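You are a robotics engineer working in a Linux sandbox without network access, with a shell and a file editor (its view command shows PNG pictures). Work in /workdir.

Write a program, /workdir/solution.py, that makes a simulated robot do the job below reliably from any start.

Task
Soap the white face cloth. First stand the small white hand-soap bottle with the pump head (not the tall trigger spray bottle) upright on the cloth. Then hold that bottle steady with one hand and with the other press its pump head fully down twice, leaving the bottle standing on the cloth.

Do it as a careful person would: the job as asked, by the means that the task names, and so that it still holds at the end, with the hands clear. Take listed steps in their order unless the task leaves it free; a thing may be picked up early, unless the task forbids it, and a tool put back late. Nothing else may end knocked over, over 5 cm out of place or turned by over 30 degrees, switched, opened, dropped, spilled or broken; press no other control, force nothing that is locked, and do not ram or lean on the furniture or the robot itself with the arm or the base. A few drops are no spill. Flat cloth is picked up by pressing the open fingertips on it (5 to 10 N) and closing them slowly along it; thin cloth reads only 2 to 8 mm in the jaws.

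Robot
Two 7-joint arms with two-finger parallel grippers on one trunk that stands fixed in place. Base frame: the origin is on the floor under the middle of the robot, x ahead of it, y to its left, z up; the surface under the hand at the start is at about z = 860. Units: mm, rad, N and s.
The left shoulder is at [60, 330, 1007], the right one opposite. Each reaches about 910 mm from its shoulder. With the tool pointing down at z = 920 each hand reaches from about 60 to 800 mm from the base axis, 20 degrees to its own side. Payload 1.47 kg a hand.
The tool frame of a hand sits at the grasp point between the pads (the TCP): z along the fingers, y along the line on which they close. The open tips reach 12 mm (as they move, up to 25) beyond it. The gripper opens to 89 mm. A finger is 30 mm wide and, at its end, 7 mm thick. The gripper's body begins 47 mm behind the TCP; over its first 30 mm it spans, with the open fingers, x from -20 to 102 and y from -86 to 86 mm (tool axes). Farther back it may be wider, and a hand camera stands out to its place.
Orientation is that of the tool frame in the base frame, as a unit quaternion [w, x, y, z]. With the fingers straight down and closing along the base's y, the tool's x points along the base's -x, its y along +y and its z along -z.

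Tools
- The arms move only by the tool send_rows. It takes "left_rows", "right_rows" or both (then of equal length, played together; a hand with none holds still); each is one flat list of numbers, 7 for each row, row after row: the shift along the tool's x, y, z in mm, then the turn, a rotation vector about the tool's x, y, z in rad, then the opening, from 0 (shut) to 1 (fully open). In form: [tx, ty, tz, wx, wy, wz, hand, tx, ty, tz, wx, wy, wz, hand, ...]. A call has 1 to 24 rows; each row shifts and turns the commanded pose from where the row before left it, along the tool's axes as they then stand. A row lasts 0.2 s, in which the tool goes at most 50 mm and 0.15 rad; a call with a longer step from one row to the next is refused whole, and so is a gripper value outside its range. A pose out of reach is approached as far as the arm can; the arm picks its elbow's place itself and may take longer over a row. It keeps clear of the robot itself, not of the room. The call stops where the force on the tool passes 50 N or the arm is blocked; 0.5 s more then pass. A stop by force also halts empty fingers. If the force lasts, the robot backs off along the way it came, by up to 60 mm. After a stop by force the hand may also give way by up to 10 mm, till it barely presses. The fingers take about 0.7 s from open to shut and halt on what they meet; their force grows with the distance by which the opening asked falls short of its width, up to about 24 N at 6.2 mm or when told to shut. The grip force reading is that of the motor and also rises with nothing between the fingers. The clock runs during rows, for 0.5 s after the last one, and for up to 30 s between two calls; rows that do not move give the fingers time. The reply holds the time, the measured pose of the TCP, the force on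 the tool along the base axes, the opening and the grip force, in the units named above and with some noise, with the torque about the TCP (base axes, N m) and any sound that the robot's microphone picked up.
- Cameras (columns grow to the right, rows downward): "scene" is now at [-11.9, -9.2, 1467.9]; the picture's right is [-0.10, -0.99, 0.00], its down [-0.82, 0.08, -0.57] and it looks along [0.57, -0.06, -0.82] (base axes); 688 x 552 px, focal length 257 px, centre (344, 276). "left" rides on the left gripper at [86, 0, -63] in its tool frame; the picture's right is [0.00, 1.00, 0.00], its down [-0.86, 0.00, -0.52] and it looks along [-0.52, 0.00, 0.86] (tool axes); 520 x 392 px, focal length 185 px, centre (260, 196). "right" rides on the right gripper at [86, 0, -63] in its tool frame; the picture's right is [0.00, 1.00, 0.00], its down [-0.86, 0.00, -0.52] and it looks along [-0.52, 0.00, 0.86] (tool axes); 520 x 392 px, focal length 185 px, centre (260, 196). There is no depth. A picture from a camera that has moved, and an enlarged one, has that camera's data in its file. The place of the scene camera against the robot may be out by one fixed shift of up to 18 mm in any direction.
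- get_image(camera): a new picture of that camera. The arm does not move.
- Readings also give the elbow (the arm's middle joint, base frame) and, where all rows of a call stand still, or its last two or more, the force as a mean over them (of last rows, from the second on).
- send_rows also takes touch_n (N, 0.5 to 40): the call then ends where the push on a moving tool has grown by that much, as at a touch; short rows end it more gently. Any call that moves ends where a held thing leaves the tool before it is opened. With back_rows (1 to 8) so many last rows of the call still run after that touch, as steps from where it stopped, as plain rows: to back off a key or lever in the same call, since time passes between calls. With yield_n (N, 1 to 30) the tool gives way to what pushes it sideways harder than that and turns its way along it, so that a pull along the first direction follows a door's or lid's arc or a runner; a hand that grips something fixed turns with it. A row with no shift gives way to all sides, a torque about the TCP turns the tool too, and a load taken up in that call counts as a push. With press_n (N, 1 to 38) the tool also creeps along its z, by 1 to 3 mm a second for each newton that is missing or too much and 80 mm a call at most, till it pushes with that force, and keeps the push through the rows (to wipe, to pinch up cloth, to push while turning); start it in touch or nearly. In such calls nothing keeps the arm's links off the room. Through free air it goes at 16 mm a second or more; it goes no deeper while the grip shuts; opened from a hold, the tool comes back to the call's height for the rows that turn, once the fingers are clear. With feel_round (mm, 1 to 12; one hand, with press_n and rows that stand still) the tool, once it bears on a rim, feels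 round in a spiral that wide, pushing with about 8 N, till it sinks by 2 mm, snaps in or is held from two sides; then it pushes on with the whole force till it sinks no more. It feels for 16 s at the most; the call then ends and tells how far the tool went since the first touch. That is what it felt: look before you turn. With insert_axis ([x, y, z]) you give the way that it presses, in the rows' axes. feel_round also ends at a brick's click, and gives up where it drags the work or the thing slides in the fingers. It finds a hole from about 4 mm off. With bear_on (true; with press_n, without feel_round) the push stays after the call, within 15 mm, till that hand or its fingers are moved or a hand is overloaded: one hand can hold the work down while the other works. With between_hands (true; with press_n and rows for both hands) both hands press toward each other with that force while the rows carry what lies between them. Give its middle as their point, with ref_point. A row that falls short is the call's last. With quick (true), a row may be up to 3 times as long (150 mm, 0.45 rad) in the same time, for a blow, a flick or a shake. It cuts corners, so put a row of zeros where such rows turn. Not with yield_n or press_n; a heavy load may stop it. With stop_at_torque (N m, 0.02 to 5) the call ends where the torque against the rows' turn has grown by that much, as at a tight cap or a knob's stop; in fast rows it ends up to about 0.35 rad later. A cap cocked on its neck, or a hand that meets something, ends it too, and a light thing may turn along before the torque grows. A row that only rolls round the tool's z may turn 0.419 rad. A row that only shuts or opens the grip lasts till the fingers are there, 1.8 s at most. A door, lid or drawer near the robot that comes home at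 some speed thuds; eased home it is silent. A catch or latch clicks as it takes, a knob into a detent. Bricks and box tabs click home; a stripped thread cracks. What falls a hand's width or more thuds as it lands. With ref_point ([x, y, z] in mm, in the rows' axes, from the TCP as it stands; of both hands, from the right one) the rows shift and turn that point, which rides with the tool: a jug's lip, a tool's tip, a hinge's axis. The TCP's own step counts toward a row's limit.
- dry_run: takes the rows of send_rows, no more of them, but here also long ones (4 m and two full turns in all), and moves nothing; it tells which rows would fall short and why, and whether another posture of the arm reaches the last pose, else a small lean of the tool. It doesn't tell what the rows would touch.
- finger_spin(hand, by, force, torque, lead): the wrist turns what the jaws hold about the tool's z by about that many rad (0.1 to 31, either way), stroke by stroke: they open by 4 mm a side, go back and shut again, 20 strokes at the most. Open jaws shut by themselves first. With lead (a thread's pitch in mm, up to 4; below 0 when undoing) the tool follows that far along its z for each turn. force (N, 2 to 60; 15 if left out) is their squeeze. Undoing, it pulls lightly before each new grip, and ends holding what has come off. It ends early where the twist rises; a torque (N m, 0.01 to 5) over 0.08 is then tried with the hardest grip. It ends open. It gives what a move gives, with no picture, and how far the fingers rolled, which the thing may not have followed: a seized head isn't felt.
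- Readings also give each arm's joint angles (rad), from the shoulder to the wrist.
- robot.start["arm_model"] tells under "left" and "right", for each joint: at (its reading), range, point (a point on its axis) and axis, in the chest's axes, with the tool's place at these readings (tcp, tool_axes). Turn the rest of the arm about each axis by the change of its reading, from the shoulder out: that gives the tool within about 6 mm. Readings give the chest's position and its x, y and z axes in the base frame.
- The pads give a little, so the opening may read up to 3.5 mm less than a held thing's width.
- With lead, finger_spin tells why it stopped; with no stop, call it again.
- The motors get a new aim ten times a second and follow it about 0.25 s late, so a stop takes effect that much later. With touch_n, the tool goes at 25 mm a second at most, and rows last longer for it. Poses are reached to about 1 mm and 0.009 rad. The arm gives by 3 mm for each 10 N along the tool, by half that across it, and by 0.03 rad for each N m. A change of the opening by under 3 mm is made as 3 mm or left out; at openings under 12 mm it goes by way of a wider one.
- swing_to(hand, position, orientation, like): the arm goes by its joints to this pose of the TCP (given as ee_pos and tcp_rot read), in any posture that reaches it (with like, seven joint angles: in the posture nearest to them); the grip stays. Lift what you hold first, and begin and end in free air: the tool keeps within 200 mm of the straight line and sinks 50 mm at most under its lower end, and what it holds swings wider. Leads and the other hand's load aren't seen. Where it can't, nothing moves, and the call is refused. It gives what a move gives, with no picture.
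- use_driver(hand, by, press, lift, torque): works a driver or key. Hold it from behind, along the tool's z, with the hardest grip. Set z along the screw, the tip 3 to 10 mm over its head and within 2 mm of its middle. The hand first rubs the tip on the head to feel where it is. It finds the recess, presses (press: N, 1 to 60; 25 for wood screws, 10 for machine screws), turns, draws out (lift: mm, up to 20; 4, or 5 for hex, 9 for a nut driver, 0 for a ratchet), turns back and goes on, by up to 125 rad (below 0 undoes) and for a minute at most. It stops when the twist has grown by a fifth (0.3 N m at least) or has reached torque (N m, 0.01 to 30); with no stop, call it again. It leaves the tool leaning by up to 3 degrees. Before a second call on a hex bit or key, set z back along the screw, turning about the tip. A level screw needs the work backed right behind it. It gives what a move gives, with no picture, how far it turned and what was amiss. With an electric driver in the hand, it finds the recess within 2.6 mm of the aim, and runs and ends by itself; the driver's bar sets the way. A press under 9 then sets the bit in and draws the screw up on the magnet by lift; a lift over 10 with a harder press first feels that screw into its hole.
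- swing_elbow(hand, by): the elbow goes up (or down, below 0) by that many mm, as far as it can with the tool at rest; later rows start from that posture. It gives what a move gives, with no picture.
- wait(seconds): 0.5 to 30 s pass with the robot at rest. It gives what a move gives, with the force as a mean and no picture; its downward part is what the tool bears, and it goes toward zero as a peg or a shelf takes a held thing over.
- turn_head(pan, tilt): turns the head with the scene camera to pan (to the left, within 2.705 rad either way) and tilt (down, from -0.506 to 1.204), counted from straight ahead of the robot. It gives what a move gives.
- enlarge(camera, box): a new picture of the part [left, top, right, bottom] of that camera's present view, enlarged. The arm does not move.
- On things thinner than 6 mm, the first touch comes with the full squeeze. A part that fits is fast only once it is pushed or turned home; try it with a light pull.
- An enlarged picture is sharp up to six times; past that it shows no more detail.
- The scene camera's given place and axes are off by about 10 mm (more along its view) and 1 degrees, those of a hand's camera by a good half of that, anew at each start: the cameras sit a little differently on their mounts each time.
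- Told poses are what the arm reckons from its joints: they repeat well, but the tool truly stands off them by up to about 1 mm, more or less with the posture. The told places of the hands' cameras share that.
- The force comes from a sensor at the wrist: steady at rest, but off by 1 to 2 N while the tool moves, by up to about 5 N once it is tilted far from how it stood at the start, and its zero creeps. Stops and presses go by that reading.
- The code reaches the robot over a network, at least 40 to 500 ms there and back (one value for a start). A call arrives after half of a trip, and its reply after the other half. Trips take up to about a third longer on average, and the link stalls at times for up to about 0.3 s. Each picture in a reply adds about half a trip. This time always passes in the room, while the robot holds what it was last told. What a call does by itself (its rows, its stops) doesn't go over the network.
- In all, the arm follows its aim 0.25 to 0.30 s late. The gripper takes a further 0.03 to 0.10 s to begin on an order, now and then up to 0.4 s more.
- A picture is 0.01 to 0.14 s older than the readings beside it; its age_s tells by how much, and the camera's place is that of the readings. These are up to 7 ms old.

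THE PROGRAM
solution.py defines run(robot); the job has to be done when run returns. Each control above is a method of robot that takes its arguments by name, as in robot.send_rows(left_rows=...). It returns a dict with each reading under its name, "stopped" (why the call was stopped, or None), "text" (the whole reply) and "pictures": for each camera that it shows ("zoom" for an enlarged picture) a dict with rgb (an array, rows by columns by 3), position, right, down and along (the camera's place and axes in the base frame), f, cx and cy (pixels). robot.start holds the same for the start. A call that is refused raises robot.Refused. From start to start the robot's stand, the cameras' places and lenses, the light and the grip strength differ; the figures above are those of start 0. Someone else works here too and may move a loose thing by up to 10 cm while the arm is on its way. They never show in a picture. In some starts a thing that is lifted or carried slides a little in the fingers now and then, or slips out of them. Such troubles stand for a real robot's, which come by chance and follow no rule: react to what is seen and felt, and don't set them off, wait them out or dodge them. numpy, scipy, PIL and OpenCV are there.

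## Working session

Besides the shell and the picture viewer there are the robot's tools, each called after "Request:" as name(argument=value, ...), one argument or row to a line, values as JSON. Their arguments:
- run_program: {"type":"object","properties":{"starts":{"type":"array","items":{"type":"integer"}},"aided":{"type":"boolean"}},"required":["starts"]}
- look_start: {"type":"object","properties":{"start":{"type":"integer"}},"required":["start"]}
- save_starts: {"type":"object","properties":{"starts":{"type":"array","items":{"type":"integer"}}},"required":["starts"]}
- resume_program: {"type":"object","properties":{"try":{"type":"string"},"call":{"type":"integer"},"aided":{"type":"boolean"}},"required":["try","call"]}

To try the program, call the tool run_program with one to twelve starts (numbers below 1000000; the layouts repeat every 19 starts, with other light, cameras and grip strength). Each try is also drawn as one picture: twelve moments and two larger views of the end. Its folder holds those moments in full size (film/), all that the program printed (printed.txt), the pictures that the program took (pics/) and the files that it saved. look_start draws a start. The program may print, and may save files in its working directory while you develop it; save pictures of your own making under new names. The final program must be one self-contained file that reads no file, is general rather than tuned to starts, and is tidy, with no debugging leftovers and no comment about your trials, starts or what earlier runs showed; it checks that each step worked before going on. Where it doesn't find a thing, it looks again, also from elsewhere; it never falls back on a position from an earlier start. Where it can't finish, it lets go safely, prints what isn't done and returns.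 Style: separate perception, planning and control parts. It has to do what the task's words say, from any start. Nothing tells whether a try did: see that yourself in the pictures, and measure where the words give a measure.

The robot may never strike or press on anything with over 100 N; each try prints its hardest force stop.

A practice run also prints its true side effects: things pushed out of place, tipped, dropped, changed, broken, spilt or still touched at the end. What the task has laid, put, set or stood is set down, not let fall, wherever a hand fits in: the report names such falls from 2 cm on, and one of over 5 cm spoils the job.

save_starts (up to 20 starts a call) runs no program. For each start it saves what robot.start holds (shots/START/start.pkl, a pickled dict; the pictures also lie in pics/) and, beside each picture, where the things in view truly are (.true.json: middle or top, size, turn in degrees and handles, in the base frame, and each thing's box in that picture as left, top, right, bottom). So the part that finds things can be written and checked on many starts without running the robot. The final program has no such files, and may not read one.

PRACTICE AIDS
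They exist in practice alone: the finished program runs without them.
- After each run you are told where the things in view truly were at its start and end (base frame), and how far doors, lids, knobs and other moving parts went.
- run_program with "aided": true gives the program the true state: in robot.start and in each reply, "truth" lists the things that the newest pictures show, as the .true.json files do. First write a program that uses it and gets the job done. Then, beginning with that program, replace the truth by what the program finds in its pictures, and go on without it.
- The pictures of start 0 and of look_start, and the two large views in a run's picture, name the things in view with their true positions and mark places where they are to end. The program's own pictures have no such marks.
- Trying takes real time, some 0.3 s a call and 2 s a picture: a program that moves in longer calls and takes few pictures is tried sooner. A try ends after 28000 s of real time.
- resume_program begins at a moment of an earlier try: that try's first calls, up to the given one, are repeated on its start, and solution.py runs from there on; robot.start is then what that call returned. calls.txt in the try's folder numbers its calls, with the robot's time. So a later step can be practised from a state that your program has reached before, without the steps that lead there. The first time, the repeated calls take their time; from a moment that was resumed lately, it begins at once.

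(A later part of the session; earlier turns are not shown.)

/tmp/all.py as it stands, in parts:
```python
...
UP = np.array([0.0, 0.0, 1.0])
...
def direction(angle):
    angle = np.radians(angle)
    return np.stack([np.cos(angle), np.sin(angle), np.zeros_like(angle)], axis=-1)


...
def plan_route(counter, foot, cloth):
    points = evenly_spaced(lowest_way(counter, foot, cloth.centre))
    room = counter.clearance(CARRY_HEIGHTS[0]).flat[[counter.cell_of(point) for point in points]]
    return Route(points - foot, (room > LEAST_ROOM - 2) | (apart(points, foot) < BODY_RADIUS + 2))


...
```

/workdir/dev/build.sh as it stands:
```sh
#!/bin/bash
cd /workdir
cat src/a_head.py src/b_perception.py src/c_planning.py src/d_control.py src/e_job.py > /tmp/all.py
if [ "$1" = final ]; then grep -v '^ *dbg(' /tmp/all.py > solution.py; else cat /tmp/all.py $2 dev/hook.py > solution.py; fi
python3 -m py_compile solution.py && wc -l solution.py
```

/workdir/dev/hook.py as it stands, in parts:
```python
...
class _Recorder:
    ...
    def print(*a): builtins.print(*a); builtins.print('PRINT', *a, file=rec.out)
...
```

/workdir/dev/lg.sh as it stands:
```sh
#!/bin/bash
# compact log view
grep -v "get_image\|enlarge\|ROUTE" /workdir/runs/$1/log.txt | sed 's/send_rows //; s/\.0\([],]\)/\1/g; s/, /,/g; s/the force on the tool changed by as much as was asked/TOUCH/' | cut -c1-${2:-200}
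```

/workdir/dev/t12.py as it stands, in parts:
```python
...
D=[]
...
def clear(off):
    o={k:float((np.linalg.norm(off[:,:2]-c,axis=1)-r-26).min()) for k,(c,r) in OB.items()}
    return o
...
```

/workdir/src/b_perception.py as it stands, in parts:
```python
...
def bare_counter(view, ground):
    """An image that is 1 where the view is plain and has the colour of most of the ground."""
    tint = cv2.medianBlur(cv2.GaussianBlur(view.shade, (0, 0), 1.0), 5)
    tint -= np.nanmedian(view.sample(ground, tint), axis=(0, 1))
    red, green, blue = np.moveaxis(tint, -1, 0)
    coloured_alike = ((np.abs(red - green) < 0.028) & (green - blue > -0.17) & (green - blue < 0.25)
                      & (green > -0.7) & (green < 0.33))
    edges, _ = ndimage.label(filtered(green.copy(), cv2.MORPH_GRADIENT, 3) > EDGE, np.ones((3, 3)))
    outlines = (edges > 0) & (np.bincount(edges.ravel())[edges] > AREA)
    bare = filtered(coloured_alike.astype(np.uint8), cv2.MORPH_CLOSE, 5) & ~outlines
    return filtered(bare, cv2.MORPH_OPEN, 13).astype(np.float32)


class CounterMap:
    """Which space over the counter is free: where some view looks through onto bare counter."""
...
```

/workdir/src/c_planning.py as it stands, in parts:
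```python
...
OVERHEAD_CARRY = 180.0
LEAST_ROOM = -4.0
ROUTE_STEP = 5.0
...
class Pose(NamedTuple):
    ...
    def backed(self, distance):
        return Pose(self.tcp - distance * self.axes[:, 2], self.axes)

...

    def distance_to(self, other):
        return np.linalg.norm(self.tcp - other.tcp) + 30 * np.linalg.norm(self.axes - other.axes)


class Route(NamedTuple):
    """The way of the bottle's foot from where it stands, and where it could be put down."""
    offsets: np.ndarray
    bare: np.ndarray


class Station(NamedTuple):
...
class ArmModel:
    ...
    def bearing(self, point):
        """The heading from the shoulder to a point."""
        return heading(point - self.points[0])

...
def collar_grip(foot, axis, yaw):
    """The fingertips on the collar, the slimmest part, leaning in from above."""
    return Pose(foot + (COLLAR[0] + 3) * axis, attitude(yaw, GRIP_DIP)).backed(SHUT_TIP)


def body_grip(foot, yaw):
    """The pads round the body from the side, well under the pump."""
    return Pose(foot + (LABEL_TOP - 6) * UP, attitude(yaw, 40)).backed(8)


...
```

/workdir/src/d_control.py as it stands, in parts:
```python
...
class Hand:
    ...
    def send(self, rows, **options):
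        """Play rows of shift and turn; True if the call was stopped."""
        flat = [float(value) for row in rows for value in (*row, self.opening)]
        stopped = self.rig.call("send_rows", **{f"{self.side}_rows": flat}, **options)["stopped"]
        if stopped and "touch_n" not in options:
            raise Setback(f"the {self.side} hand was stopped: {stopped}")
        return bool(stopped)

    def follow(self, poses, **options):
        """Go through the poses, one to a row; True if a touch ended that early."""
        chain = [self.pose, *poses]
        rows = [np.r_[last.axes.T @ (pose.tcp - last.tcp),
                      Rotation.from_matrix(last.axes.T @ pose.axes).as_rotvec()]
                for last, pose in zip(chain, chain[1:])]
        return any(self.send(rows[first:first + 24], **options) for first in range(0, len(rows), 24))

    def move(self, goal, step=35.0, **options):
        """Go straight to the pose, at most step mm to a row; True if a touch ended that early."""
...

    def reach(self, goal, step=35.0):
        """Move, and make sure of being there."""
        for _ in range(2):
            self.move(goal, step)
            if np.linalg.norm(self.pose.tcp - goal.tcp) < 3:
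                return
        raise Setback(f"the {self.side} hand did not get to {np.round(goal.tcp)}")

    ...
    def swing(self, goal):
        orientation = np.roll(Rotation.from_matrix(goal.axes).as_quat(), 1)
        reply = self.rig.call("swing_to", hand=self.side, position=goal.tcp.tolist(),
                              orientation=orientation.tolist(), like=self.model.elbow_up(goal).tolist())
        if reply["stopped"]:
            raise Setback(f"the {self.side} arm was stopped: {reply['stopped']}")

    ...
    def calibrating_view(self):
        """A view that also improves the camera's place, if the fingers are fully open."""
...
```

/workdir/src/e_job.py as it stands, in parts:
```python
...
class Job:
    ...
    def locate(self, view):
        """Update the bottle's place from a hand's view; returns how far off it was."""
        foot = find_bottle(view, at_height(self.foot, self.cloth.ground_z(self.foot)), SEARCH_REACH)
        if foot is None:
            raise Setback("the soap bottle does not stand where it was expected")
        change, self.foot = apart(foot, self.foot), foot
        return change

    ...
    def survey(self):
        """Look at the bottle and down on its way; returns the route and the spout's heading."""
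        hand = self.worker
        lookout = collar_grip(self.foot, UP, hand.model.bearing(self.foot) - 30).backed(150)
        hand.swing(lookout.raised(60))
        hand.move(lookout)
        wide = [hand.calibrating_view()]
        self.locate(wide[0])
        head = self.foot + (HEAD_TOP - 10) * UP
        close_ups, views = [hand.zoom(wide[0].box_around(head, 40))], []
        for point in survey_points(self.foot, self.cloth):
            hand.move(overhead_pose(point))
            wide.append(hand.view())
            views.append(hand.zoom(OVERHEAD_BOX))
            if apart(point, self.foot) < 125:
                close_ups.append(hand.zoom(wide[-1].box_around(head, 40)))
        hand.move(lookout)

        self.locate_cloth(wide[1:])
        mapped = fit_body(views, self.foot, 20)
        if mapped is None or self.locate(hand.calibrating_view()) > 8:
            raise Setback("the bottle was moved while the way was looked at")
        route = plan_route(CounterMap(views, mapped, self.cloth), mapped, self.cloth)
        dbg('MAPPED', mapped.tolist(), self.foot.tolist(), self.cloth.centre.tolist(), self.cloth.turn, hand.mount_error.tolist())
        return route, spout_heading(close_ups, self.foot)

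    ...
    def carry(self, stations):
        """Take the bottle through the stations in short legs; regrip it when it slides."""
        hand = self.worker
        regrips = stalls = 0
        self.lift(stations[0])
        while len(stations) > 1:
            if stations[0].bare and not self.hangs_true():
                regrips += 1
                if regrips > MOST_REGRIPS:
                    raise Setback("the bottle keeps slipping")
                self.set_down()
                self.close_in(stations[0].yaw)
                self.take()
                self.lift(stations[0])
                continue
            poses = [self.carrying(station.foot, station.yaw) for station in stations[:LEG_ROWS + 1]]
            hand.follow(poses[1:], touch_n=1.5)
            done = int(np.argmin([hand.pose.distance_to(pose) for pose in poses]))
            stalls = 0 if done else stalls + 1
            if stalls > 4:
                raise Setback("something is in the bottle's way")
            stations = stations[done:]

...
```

View /workdir/pics/z.png

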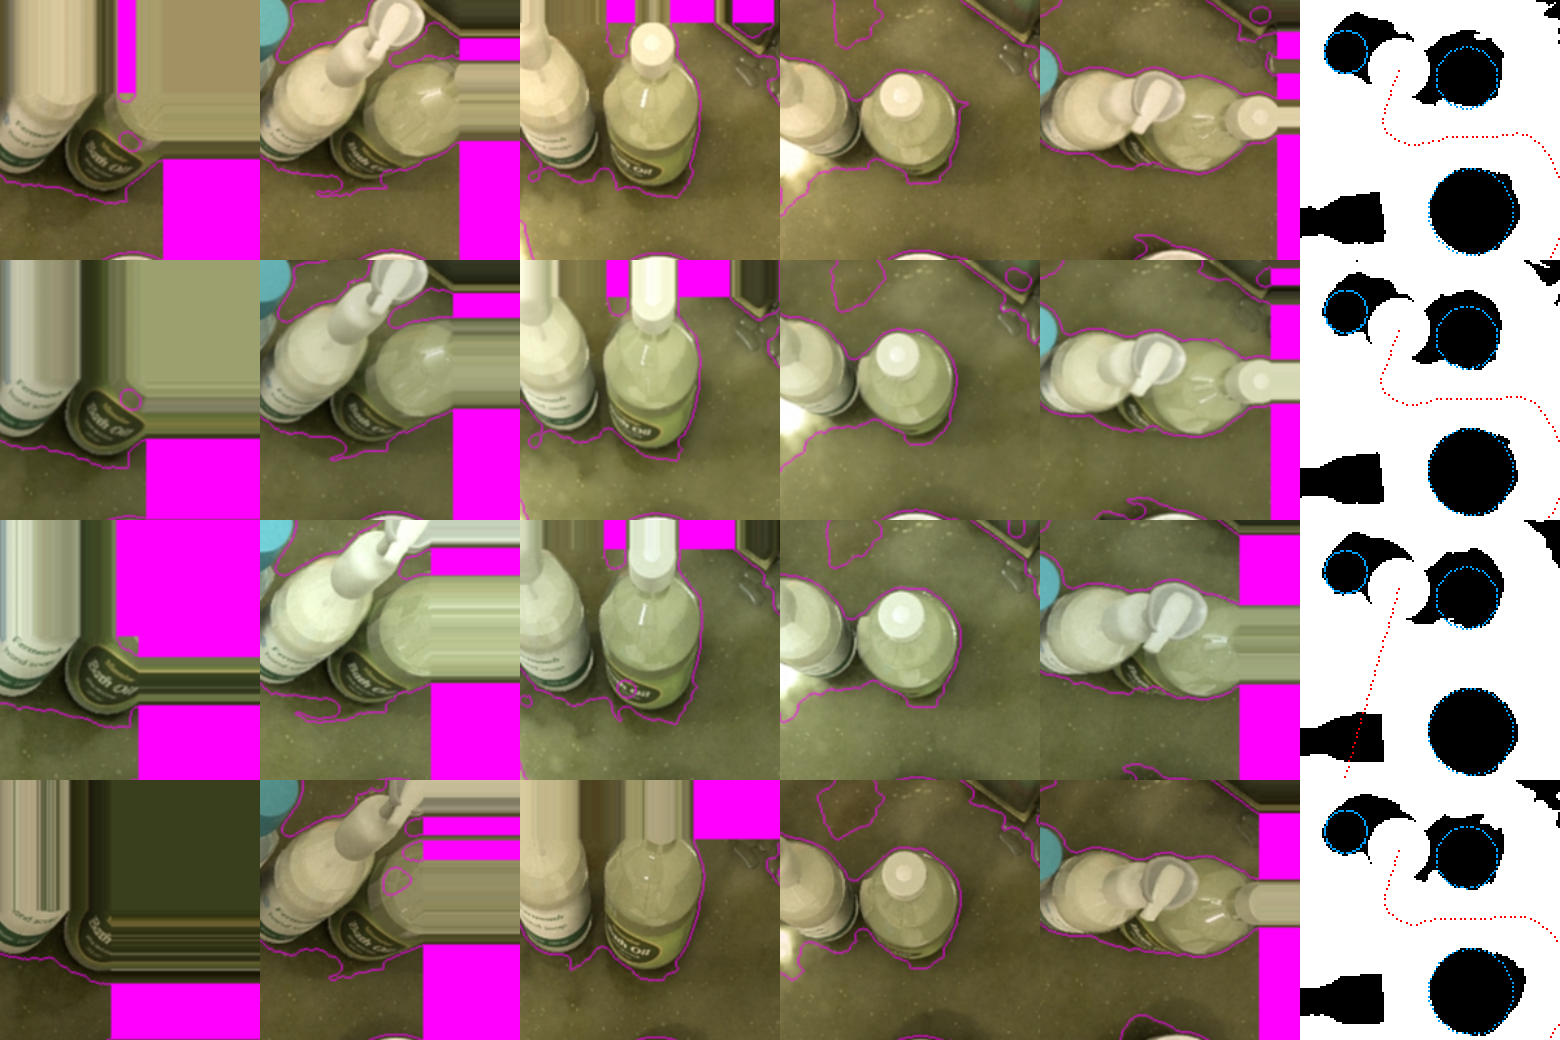

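```bash
cd /workdir && sed -i 's/    return filtered(bare, cv2.MORPH_OPEN, 13).astype(np.float32)/    return filtered(filtered(bare, cv2.MORPH_OPEN, OPEN), cv2.MORPH_DILATE, DIL).astype(np.float32)/' src/b_perception.py && cat > /tmp/t.py <<'E'
exec(open('dev/t13.py').read().split("if __name__=='__main__': show")[0])
import itertools
from multiprocessing import Pool
def one(a):
    global EDGE,AREA,OPEN,DIL
    EDGE,AREA,OPEN,DIL=a; R=[]
    for s in S:
        C=CounterMap(s['V'],s['mapped'],s['cloth']); r=plan_route(C,s['mapped'],s['cloth']); c=clear(r.offsets); R.append([D[-1][1],D[-1][2],c['dish'],c['oil']])
    R=np.array(R); return a,'lvl',R[:,0].max(),'room',R[:,1].min().round(1),R[:,1].mean().round(1),'dish',R[:,2].min().round(1),R[:,2].mean().round(1),'oil',R[:,3].min().round(1),R[:,3].mean().round(1)
with Pool(4) as p:
    for r in p.imap(one,list(itertools.product((0.10,0.12,0.15,0.2),(60,),(13,19),(3,5)))): print(*r)
E
nproc; time python3 /tmp/t.py
```

```text
2
(0.1, 60, 13, 3) lvl 17.0 room -3.6 -0.0 dish 4.0 5.2 oil 1.3 3.5
(0.1, 60, 13, 5) lvl 17.0 room -1.9 1.4 dish 4.1 5.2 oil 1.8 3.6
(0.1, 60, 19, 3) lvl 17.0 room -3.6 -0.6 dish 3.4 5.0 oil 1.3 3.7
(0.1, 60, 19, 5) lvl 17.0 room -1.7 1.4 dish 4.1 5.1 oil 2.5 3.8
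(0.12, 60, 13, 3) lvl 17.0 room 0.9 2.1 dish 4.3 5.5 oil 1.2 3.3
(0.12, 60, 13, 5) lvl 17.0 room 2.1 4.2 dish 4.3 5.6 oil 1.4 3.0
(0.12, 60, 19, 3) lvl 17.0 room -0.9 1.5 dish 4.3 5.5 oil 1.2 3.3
(0.12, 60, 19, 5) lvl 17.0 room 2.1 3.9 dish 4.3 5.5 oil 1.4 3.1
(0.15, 60, 13, 3) lvl 17.0 room 1.2 2.7 dish 4.9 6.1 oil 0.7 2.4
(0.15, 60, 13, 5) lvl 17.0 room 2.3 4.6 dish 4.9 5.9 oil 1.5 2.6
(0.15, 60, 19, 3) lvl 17.0 room -0.9 2.2 dish 4.9 6.0 oil 0.8 2.4
(0.15, 60, 19, 5) lvl 17.0 room 2.3 4.5 dish 4.9 5.9 oil 1.5 2.6
(0.2, 60, 13, 3) lvl 17.0 room 1.2 3.4 dish 5.0 6.4 oil 0.6 2.0
(0.2, 60, 13, 5) lvl 17.0 room 3.7 5.5 dish 5.4 6.7 oil -1.3 1.6
(0.2, 60, 19, 3) lvl 17.0 room -0.9 3.0 dish 5.0 6.4 oil 0.6 2.0
(0.2, 60, 19, 5) lvl 17.0 room 3.7 5.2 dish 5.4 6.5 oil 0.5 2.0
real	0m42.898s
user	1m22.931s
sys	0m1.848s
```

```bash
cd /workdir && python3 - <<'E'
p='/workdir/src/b_perception.py'; s=open(p).read()
s=s.replace("> EDGE, np","> 0.12, np").replace("> AREA)","> 60)").replace("cv2.MORPH_OPEN, OPEN), cv2.MORPH_DILATE, DIL)","cv2.MORPH_OPEN, 13), cv2.MORPH_DILATE, 5)")
open(p,'w').write(s)
p='/workdir/src/c_planning.py'; s=open(p).read()
s=s.replace("LEAST_ROOM = -4.0","LEAST_ROOM = -6.0")
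s=s.replace('''    def distance_to(self, other):
        return np.linalg.norm(self.tcp - other.tcp) + 30 * np.linalg.norm(self.axes - other.axes)
''','''    def distance_to(self, other):
        return np.linalg.norm(self.tcp - other.tcp) + 30 * np.linalg.norm(self.axes - other.axes)

    def steps_to(self, goal, step):
        """Poses on the straight way to goal, near enough to each other for one row each."""
        shift, turn = goal.tcp - self.tcp, Rotation.from_matrix(goal.axes @ self.axes.T).as_rotvec()
        count = int(max(np.linalg.norm(shift) / step, np.linalg.norm(turn) / 0.13)) + 1
        return [Pose(self.tcp + share * shift, Rotation.from_rotvec(share * turn).as_matrix() @ self.axes)
                for share in np.arange(1, count + 1) / count]
''')
s=s.replace('''def body_grip(foot, yaw):''','''def lookout_pose(foot, bearing, short=0.0):
    """High over the bottle with the camera on it, or so many mm nearer the shoulder."""
    return collar_grip(foot - short * direction(bearing), UP, bearing - 30).backed(150)


def body_grip(foot, yaw):''')
open(p,'w').write(s)
p='/workdir/src/d_control.py'; s=open(p).read()
old=s[s.index("    def follow(self"):s.index("    def reach(self")]
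new='''    def move(self, *goals, step=35.0, **options):
        """Go straight from pose to pose, at most step mm to a row; True if a touch ended that."""
        chain = [self.pose]
        for goal in goals:
            chain += chain[-1].steps_to(goal, step)
        rows = [np.r_[last.axes.T @ (pose.tcp - last.tcp),
                      Rotation.from_matrix(last.axes.T @ pose.axes).as_rotvec()]
                for last, pose in zip(chain, chain[1:])]
        return any(self.send(rows[first:first + 24], **options) for first in range(0, len(rows), 24))

'''
s=s.replace(old,new).replace("self.move(goal, step)","self.move(goal, step=step)")
open(p,'w').write(s)
p='/workdir/src/e_job.py'; s=open(p).read()
old=s[s.index("        lookout = collar_grip"):s.index("        wide = [hand")]
new='''        hand.swing(lookout_pose(self.foot, hand.model.bearing(self.foot), short=90))
        self.locate(hand.calibrating_view())
        lookout = lookout_pose(self.foot, hand.model.bearing(self.foot), short=20)
        hand.move(lookout)
'''
s=s.replace(old,new).replace("hand.follow(poses[1:], touch_n=1.5)","hand.move(*poses[1:], touch_n=1.5)")
open(p,'w').write(s)
E
dev/build.sh; dev/lg.sh 011_start17 175 | sed -n '/grip<take/,/raise_worker/p' | sed 's/ right p=/ /; s/<bring_bottle//; s/<<module>//; s/\["stopped in row \([0-9]*\).*/TOUCH\1/' | grep -v "lean\|\. bottle" | head -70; grep "TOUCH\|stopped" runs/011_start17/log.txt | grep carry | sed 's/.*| B/B/' | head -20
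```

```text
1018 solution.py
#39 t=46.6 grip<take [690.9,-170.3,990.1] F=[0.1,0.3,0] w=23.7 | B=[698,-173,924] y=-117.0 tilt=0
   . sag [0. 0.] 0.846168041229248
#41 t=48.0 move<lift<carry [691.8,-170.3,1007.4] F=[0,0.2,-2.5] w=23.7 | B=[699,-173,941] y=-118.0 tilt=0
   . sag [ 0.2 -0.6] 0.8409532308578491
#43 t=51.0 carry [641.8,-154.7,1007] F=[0,0.4,-2.2] w=23.7 | B=[648,-158,941] y=-118.0 tilt=1
   . sag [ 0.2 -0.4] 0.8027969598770142
#45 t=53.8 carry [623.6,-197.4,1006.9] F=[0,0.2,-2.3] w=23.7 | B=[631,-200,941] y=-118.0 tilt=0
   . sag [ 0.2 -0.4] 0.804133415222168
#47 t=56.5 carry [623.8,-247.3,1007.4] F=[-0.1,0.2,-2.2] w=23.2 | B=[630,-251,937] y=-119.0 tilt=2
   . sag [-0.5  4.5] 0.8422578573226929
#49 t=59.3 carry [621.9,-296.3,1008] F=[-0.1,0.1,-2.2] w=23.2 | B=[629,-300,937] y=-119.0 tilt=1
   . sag [0.  5.8] 0.8305917978286743
#51 t=61.9 move<set_down<carry [621.8,-296.3,994.8] F=[-0.1,0.3,-2.1] w=23.2 TOUCH9
#52 t=62.9 grip<set_down<carry [621.8,-296.3,994.8] F=[0,0.1,-0.2] w=48.8 | B=[628,-298,924] y=-119.0 tilt=0
#53 t=64.3 move<reach<close_in [599.8,-288,1067.9] F=[0,0.1,-0.4] w=48.8 | B=[628,-298,924] y=-119.0 tilt=0
#55 t=66.6 move<reach<close_in [621.2,-295.4,990] F=[0,0.4,-0.1] w=48.8 | B=[628,-298,924] y=-119.0 tilt=0
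#57 t=67.9 grip<take<carry [621,-295.2,989.3] F=[-0.2,0.2,-0.2] w=23.7 | B=[628,-298,924] y=-119.0 tilt=0
   . sag [0.2 0. ] 0.8401985168457031
#59 t=69.3 move<lift<carry [620,-296.3,1006.9] F=[0.1,0.4,-2.1] w=23.7 | B=[627,-298,942] y=-119.0 tilt=0
   . sag [0.2 0.8] 0.824057936668396
#61 t=72.1 carry [586.4,-329.4,1006.3] F=[0,0.3,-2.3] w=23.7 | B=[593,-332,941] y=-118.0 tilt=0
   . sag [0.  1.2] 0.8203974366188049
#63 t=74.9 carry [538.3,-336.4,1006.5] F=[0.1,0.4,-2.2] w=23.7 | B=[545,-339,941] y=-119.0 tilt=0
   . sag [0.  1.3] 0.823580801486969
#65 t=77.7 carry [495.5,-312.6,1006.3] F=[0.1,0.3,-2.1] w=23.2 | B=[502,-315,934] y=-120.0 tilt=0
   . sag [-0.4  9.3] 0.8321400880813599
#67 t=79.9 move<set_down<carry [495.7,-313.1,996.6] F=[0,0.4,-2.5] w=23.2 TOUCH7
#68 t=81.0 grip<set_down<carry [495.8,-313.1,996.8] F=[-0.1,0.4,-0.4] w=48.8 | B=[502,-315,924] y=-120.0 tilt=0
#69 t=82.4 move<reach<close_in [474.2,-304,1067.2] F=[0.1,0.4,-0.5] w=48.8 | B=[502,-315,924] y=-120.0 tilt=0
#71 t=84.7 move<reach<close_in [495.7,-312.2,989.4] F=[0,0.3,-0.2] w=48.3 | B=[502,-315,924] y=-120.0 tilt=0
#73 t=86.2 grip<take<carry [495.5,-312.2,989.5] F=[-0.1,0.1,-0.2] w=23.7 | B=[502,-315,924] y=-120.0 tilt=0
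   . sag [0.1 0.8] 0.8400895595550537
#75 t=87.6 move<lift<carry [496.4,-312,1006.3] F=[0,0.2,-2.2] w=23.2 | B=[503,-315,934] y=-120.0 tilt=0
   . sag [0.2 7.8] 0.8313124179840088
#77 t=89.9 move<set_down<carry [495.9,-312.2,996.8] F=[0,0.3,-1.8] w=23.2 TOUCH8
#78 t=90.9 grip<set_down<carry [496,-312.2,997] F=[-0.1,0.3,-0.1] w=48.8 | B=[502,-316,924] y=-120.0 tilt=0
#79 t=92.3 move<reach<close_in [475.2,-305.1,1066.7] F=[0.2,0.3,0.2] w=48.3 | B=[502,-316,924] y=-120.0 tilt=0
#81 t=94.7 move<reach<close_in [495.6,-313.4,989.6] F=[-0.1,0.9,-0.1] w=48.3 | B=[502,-316,924] y=-120.0 tilt=0
#83 t=96.2 grip<take<carry [495.4,-313.5,989.7] F=[-0.1,0.5,-0.1] w=23.7 | B=[502,-316,924] y=-120.0 tilt=0
   . sag [-0.2  1. ] 0.8399611711502075
#85 t=97.6 move<lift<carry [495.5,-313.3,1007] F=[-0.1,0.3,-2] w=23.7 | B=[502,-316,941] y=-120.0 tilt=0
   . sag [0.  0.7] 0.8280959129333496
#87 t=100.4 carry [464.4,-274.4,1006.8] F=[0.2,0.1,-2.2] w=23.7 | B=[472,-277,941] y=-120.0 tilt=0
   . sag [0.  0.6] 0.7744945883750916
#89 t=103.2 carry [441.8,-229.5,1007] F=[0,0.1,-2.1] w=23.7 | B=[449,-232,941] y=-120.0 tilt=0
   . sag [-0.2  0. ] 0.8045300245285034
#91 t=106.0 carry [420.9,-185.7,1006.7] F=[0,0.3,-2.1] w=23.7 | B=[428,-189,941] y=-120.0 tilt=0
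   . sag [0.2 0.8] 0.7354979515075684
#93 t=108.8 carry [397.9,-140.5,1007] F=[0.3,0.3,-2.3] w=23.7 | B=[405,-144,941] y=-120.0 tilt=0
   . sag [-0.1  0.4] 0.6734703779220581
#95 t=111.6 carry [379.1,-95.8,1006.9] F=[-0.2,0.4,-1.9] w=23.7 | B=[386,-99,941] y=-120.0 tilt=0
   . sag [0.1 0. ] 0.5494365692138672
#97 t=114.5 carry [382.2,-81.1,1006.9] F=[-0.6,0.1,-1.6] w=23.2 TOUCH10
   . sag [-0.5  7.8] 0.5215246677398682
#99 t=116.4 move<set_down<carry [382.1,-81.6,1000.7] F=[-0.2,-0.1,-0.6] w=23.2 TOUCH6
#100 t=117.5 grip<set_down<carry [382,-81.7,999.6] F=[-0.4,0,0.2] w=48.8 | B=[386,-89,928] y=-163.0 tilt=0
#101 t=118.9 move<reach<close_in [372.9,-60.7,1068.3] F=[-0.5,-0.2,-0.1] w=48.3 | B=[386,-89,928] y=-163.0 tilt=0
#103 t=121.2 move<reach<close_in [382.1,-80.9,994.4] F=[-0.4,0.2,0.3] w=48.8 | B=[386,-89,928] y=-163.0 tilt=0
#105 t=122.5 grip<take<carry [382.1,-80.8,994.3] F=[0,-0.1,0.4] w=23.2 | B=[386,-89,928] y=-163.0 tilt=0
   . sag [ 0.  -0.3] 0.5348808169364929
#107 t=123.7 move<lift<carry [382.8,-81.3,1006.1] F=[-0.4,0,-1.6] w=23.2 | B=[386,-89,940] y=-163.0 tilt=0
   . sag [ 0.4 -0.4] 0.555158793926239
#109 t=125.5 carry [386.1,-82.1,1007.5] F=[-0.6,0.1,-1.4] w=23.2 TOUCH5
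   . sag [0.2 7.8] 0.5028546452522278
#111 t=127.5 move<set_down<carry [386.6,-81.7,999.9] F=[-0.6,-0.2,0.1] w=23.2 TOUCH6
#112 t=128.8 grip<set_down<carry [386.7,-81.6,999.8] F=[-0.6,-0.3,0.5] w=48.3 | B=[387,-88,928] y=178.0 tilt=0
#113 t=130.2 move<reach<close_in [381.4,-59.1,1068.6] F=[-0.4,-0.2,0.5] w=48.3 | B=[387,-88,928] y=178.0 tilt=0
#115 t=132.4 move<reach<close_in [385,-78.7,993.2] F=[-0.1,-0.5,0.5] w=48.3 | B=[387,-88,928] y=178.0 tilt=0
#117 t=133.9 grip<take<carry [385.1,-78.9,993.2] F=[-0.1,-0.2,0.7] w=23.7 | B=[386,-88,928] y=178.0 tilt=0
   . sag [0. 0.] 0.5335006713867188
B=[629.0, -299.0, 924.0] y=-119.0 tilt=1
B=[502.0, -315.0, 924.0] y=-120.0 tilt=0
B=[503.0, -315.0, 924.0] y=-120.0 tilt=0
B=[385.0, -88.0, 934.0] y=-163.0 tilt=0
B=[385.0, -89.0, 928.0] y=-163.0 tilt=0
B=[387.0, -90.0, 936.0] y=178.0 tilt=2
B=[387.0, -90.0, 928.0] y=178.0 tilt=2
```

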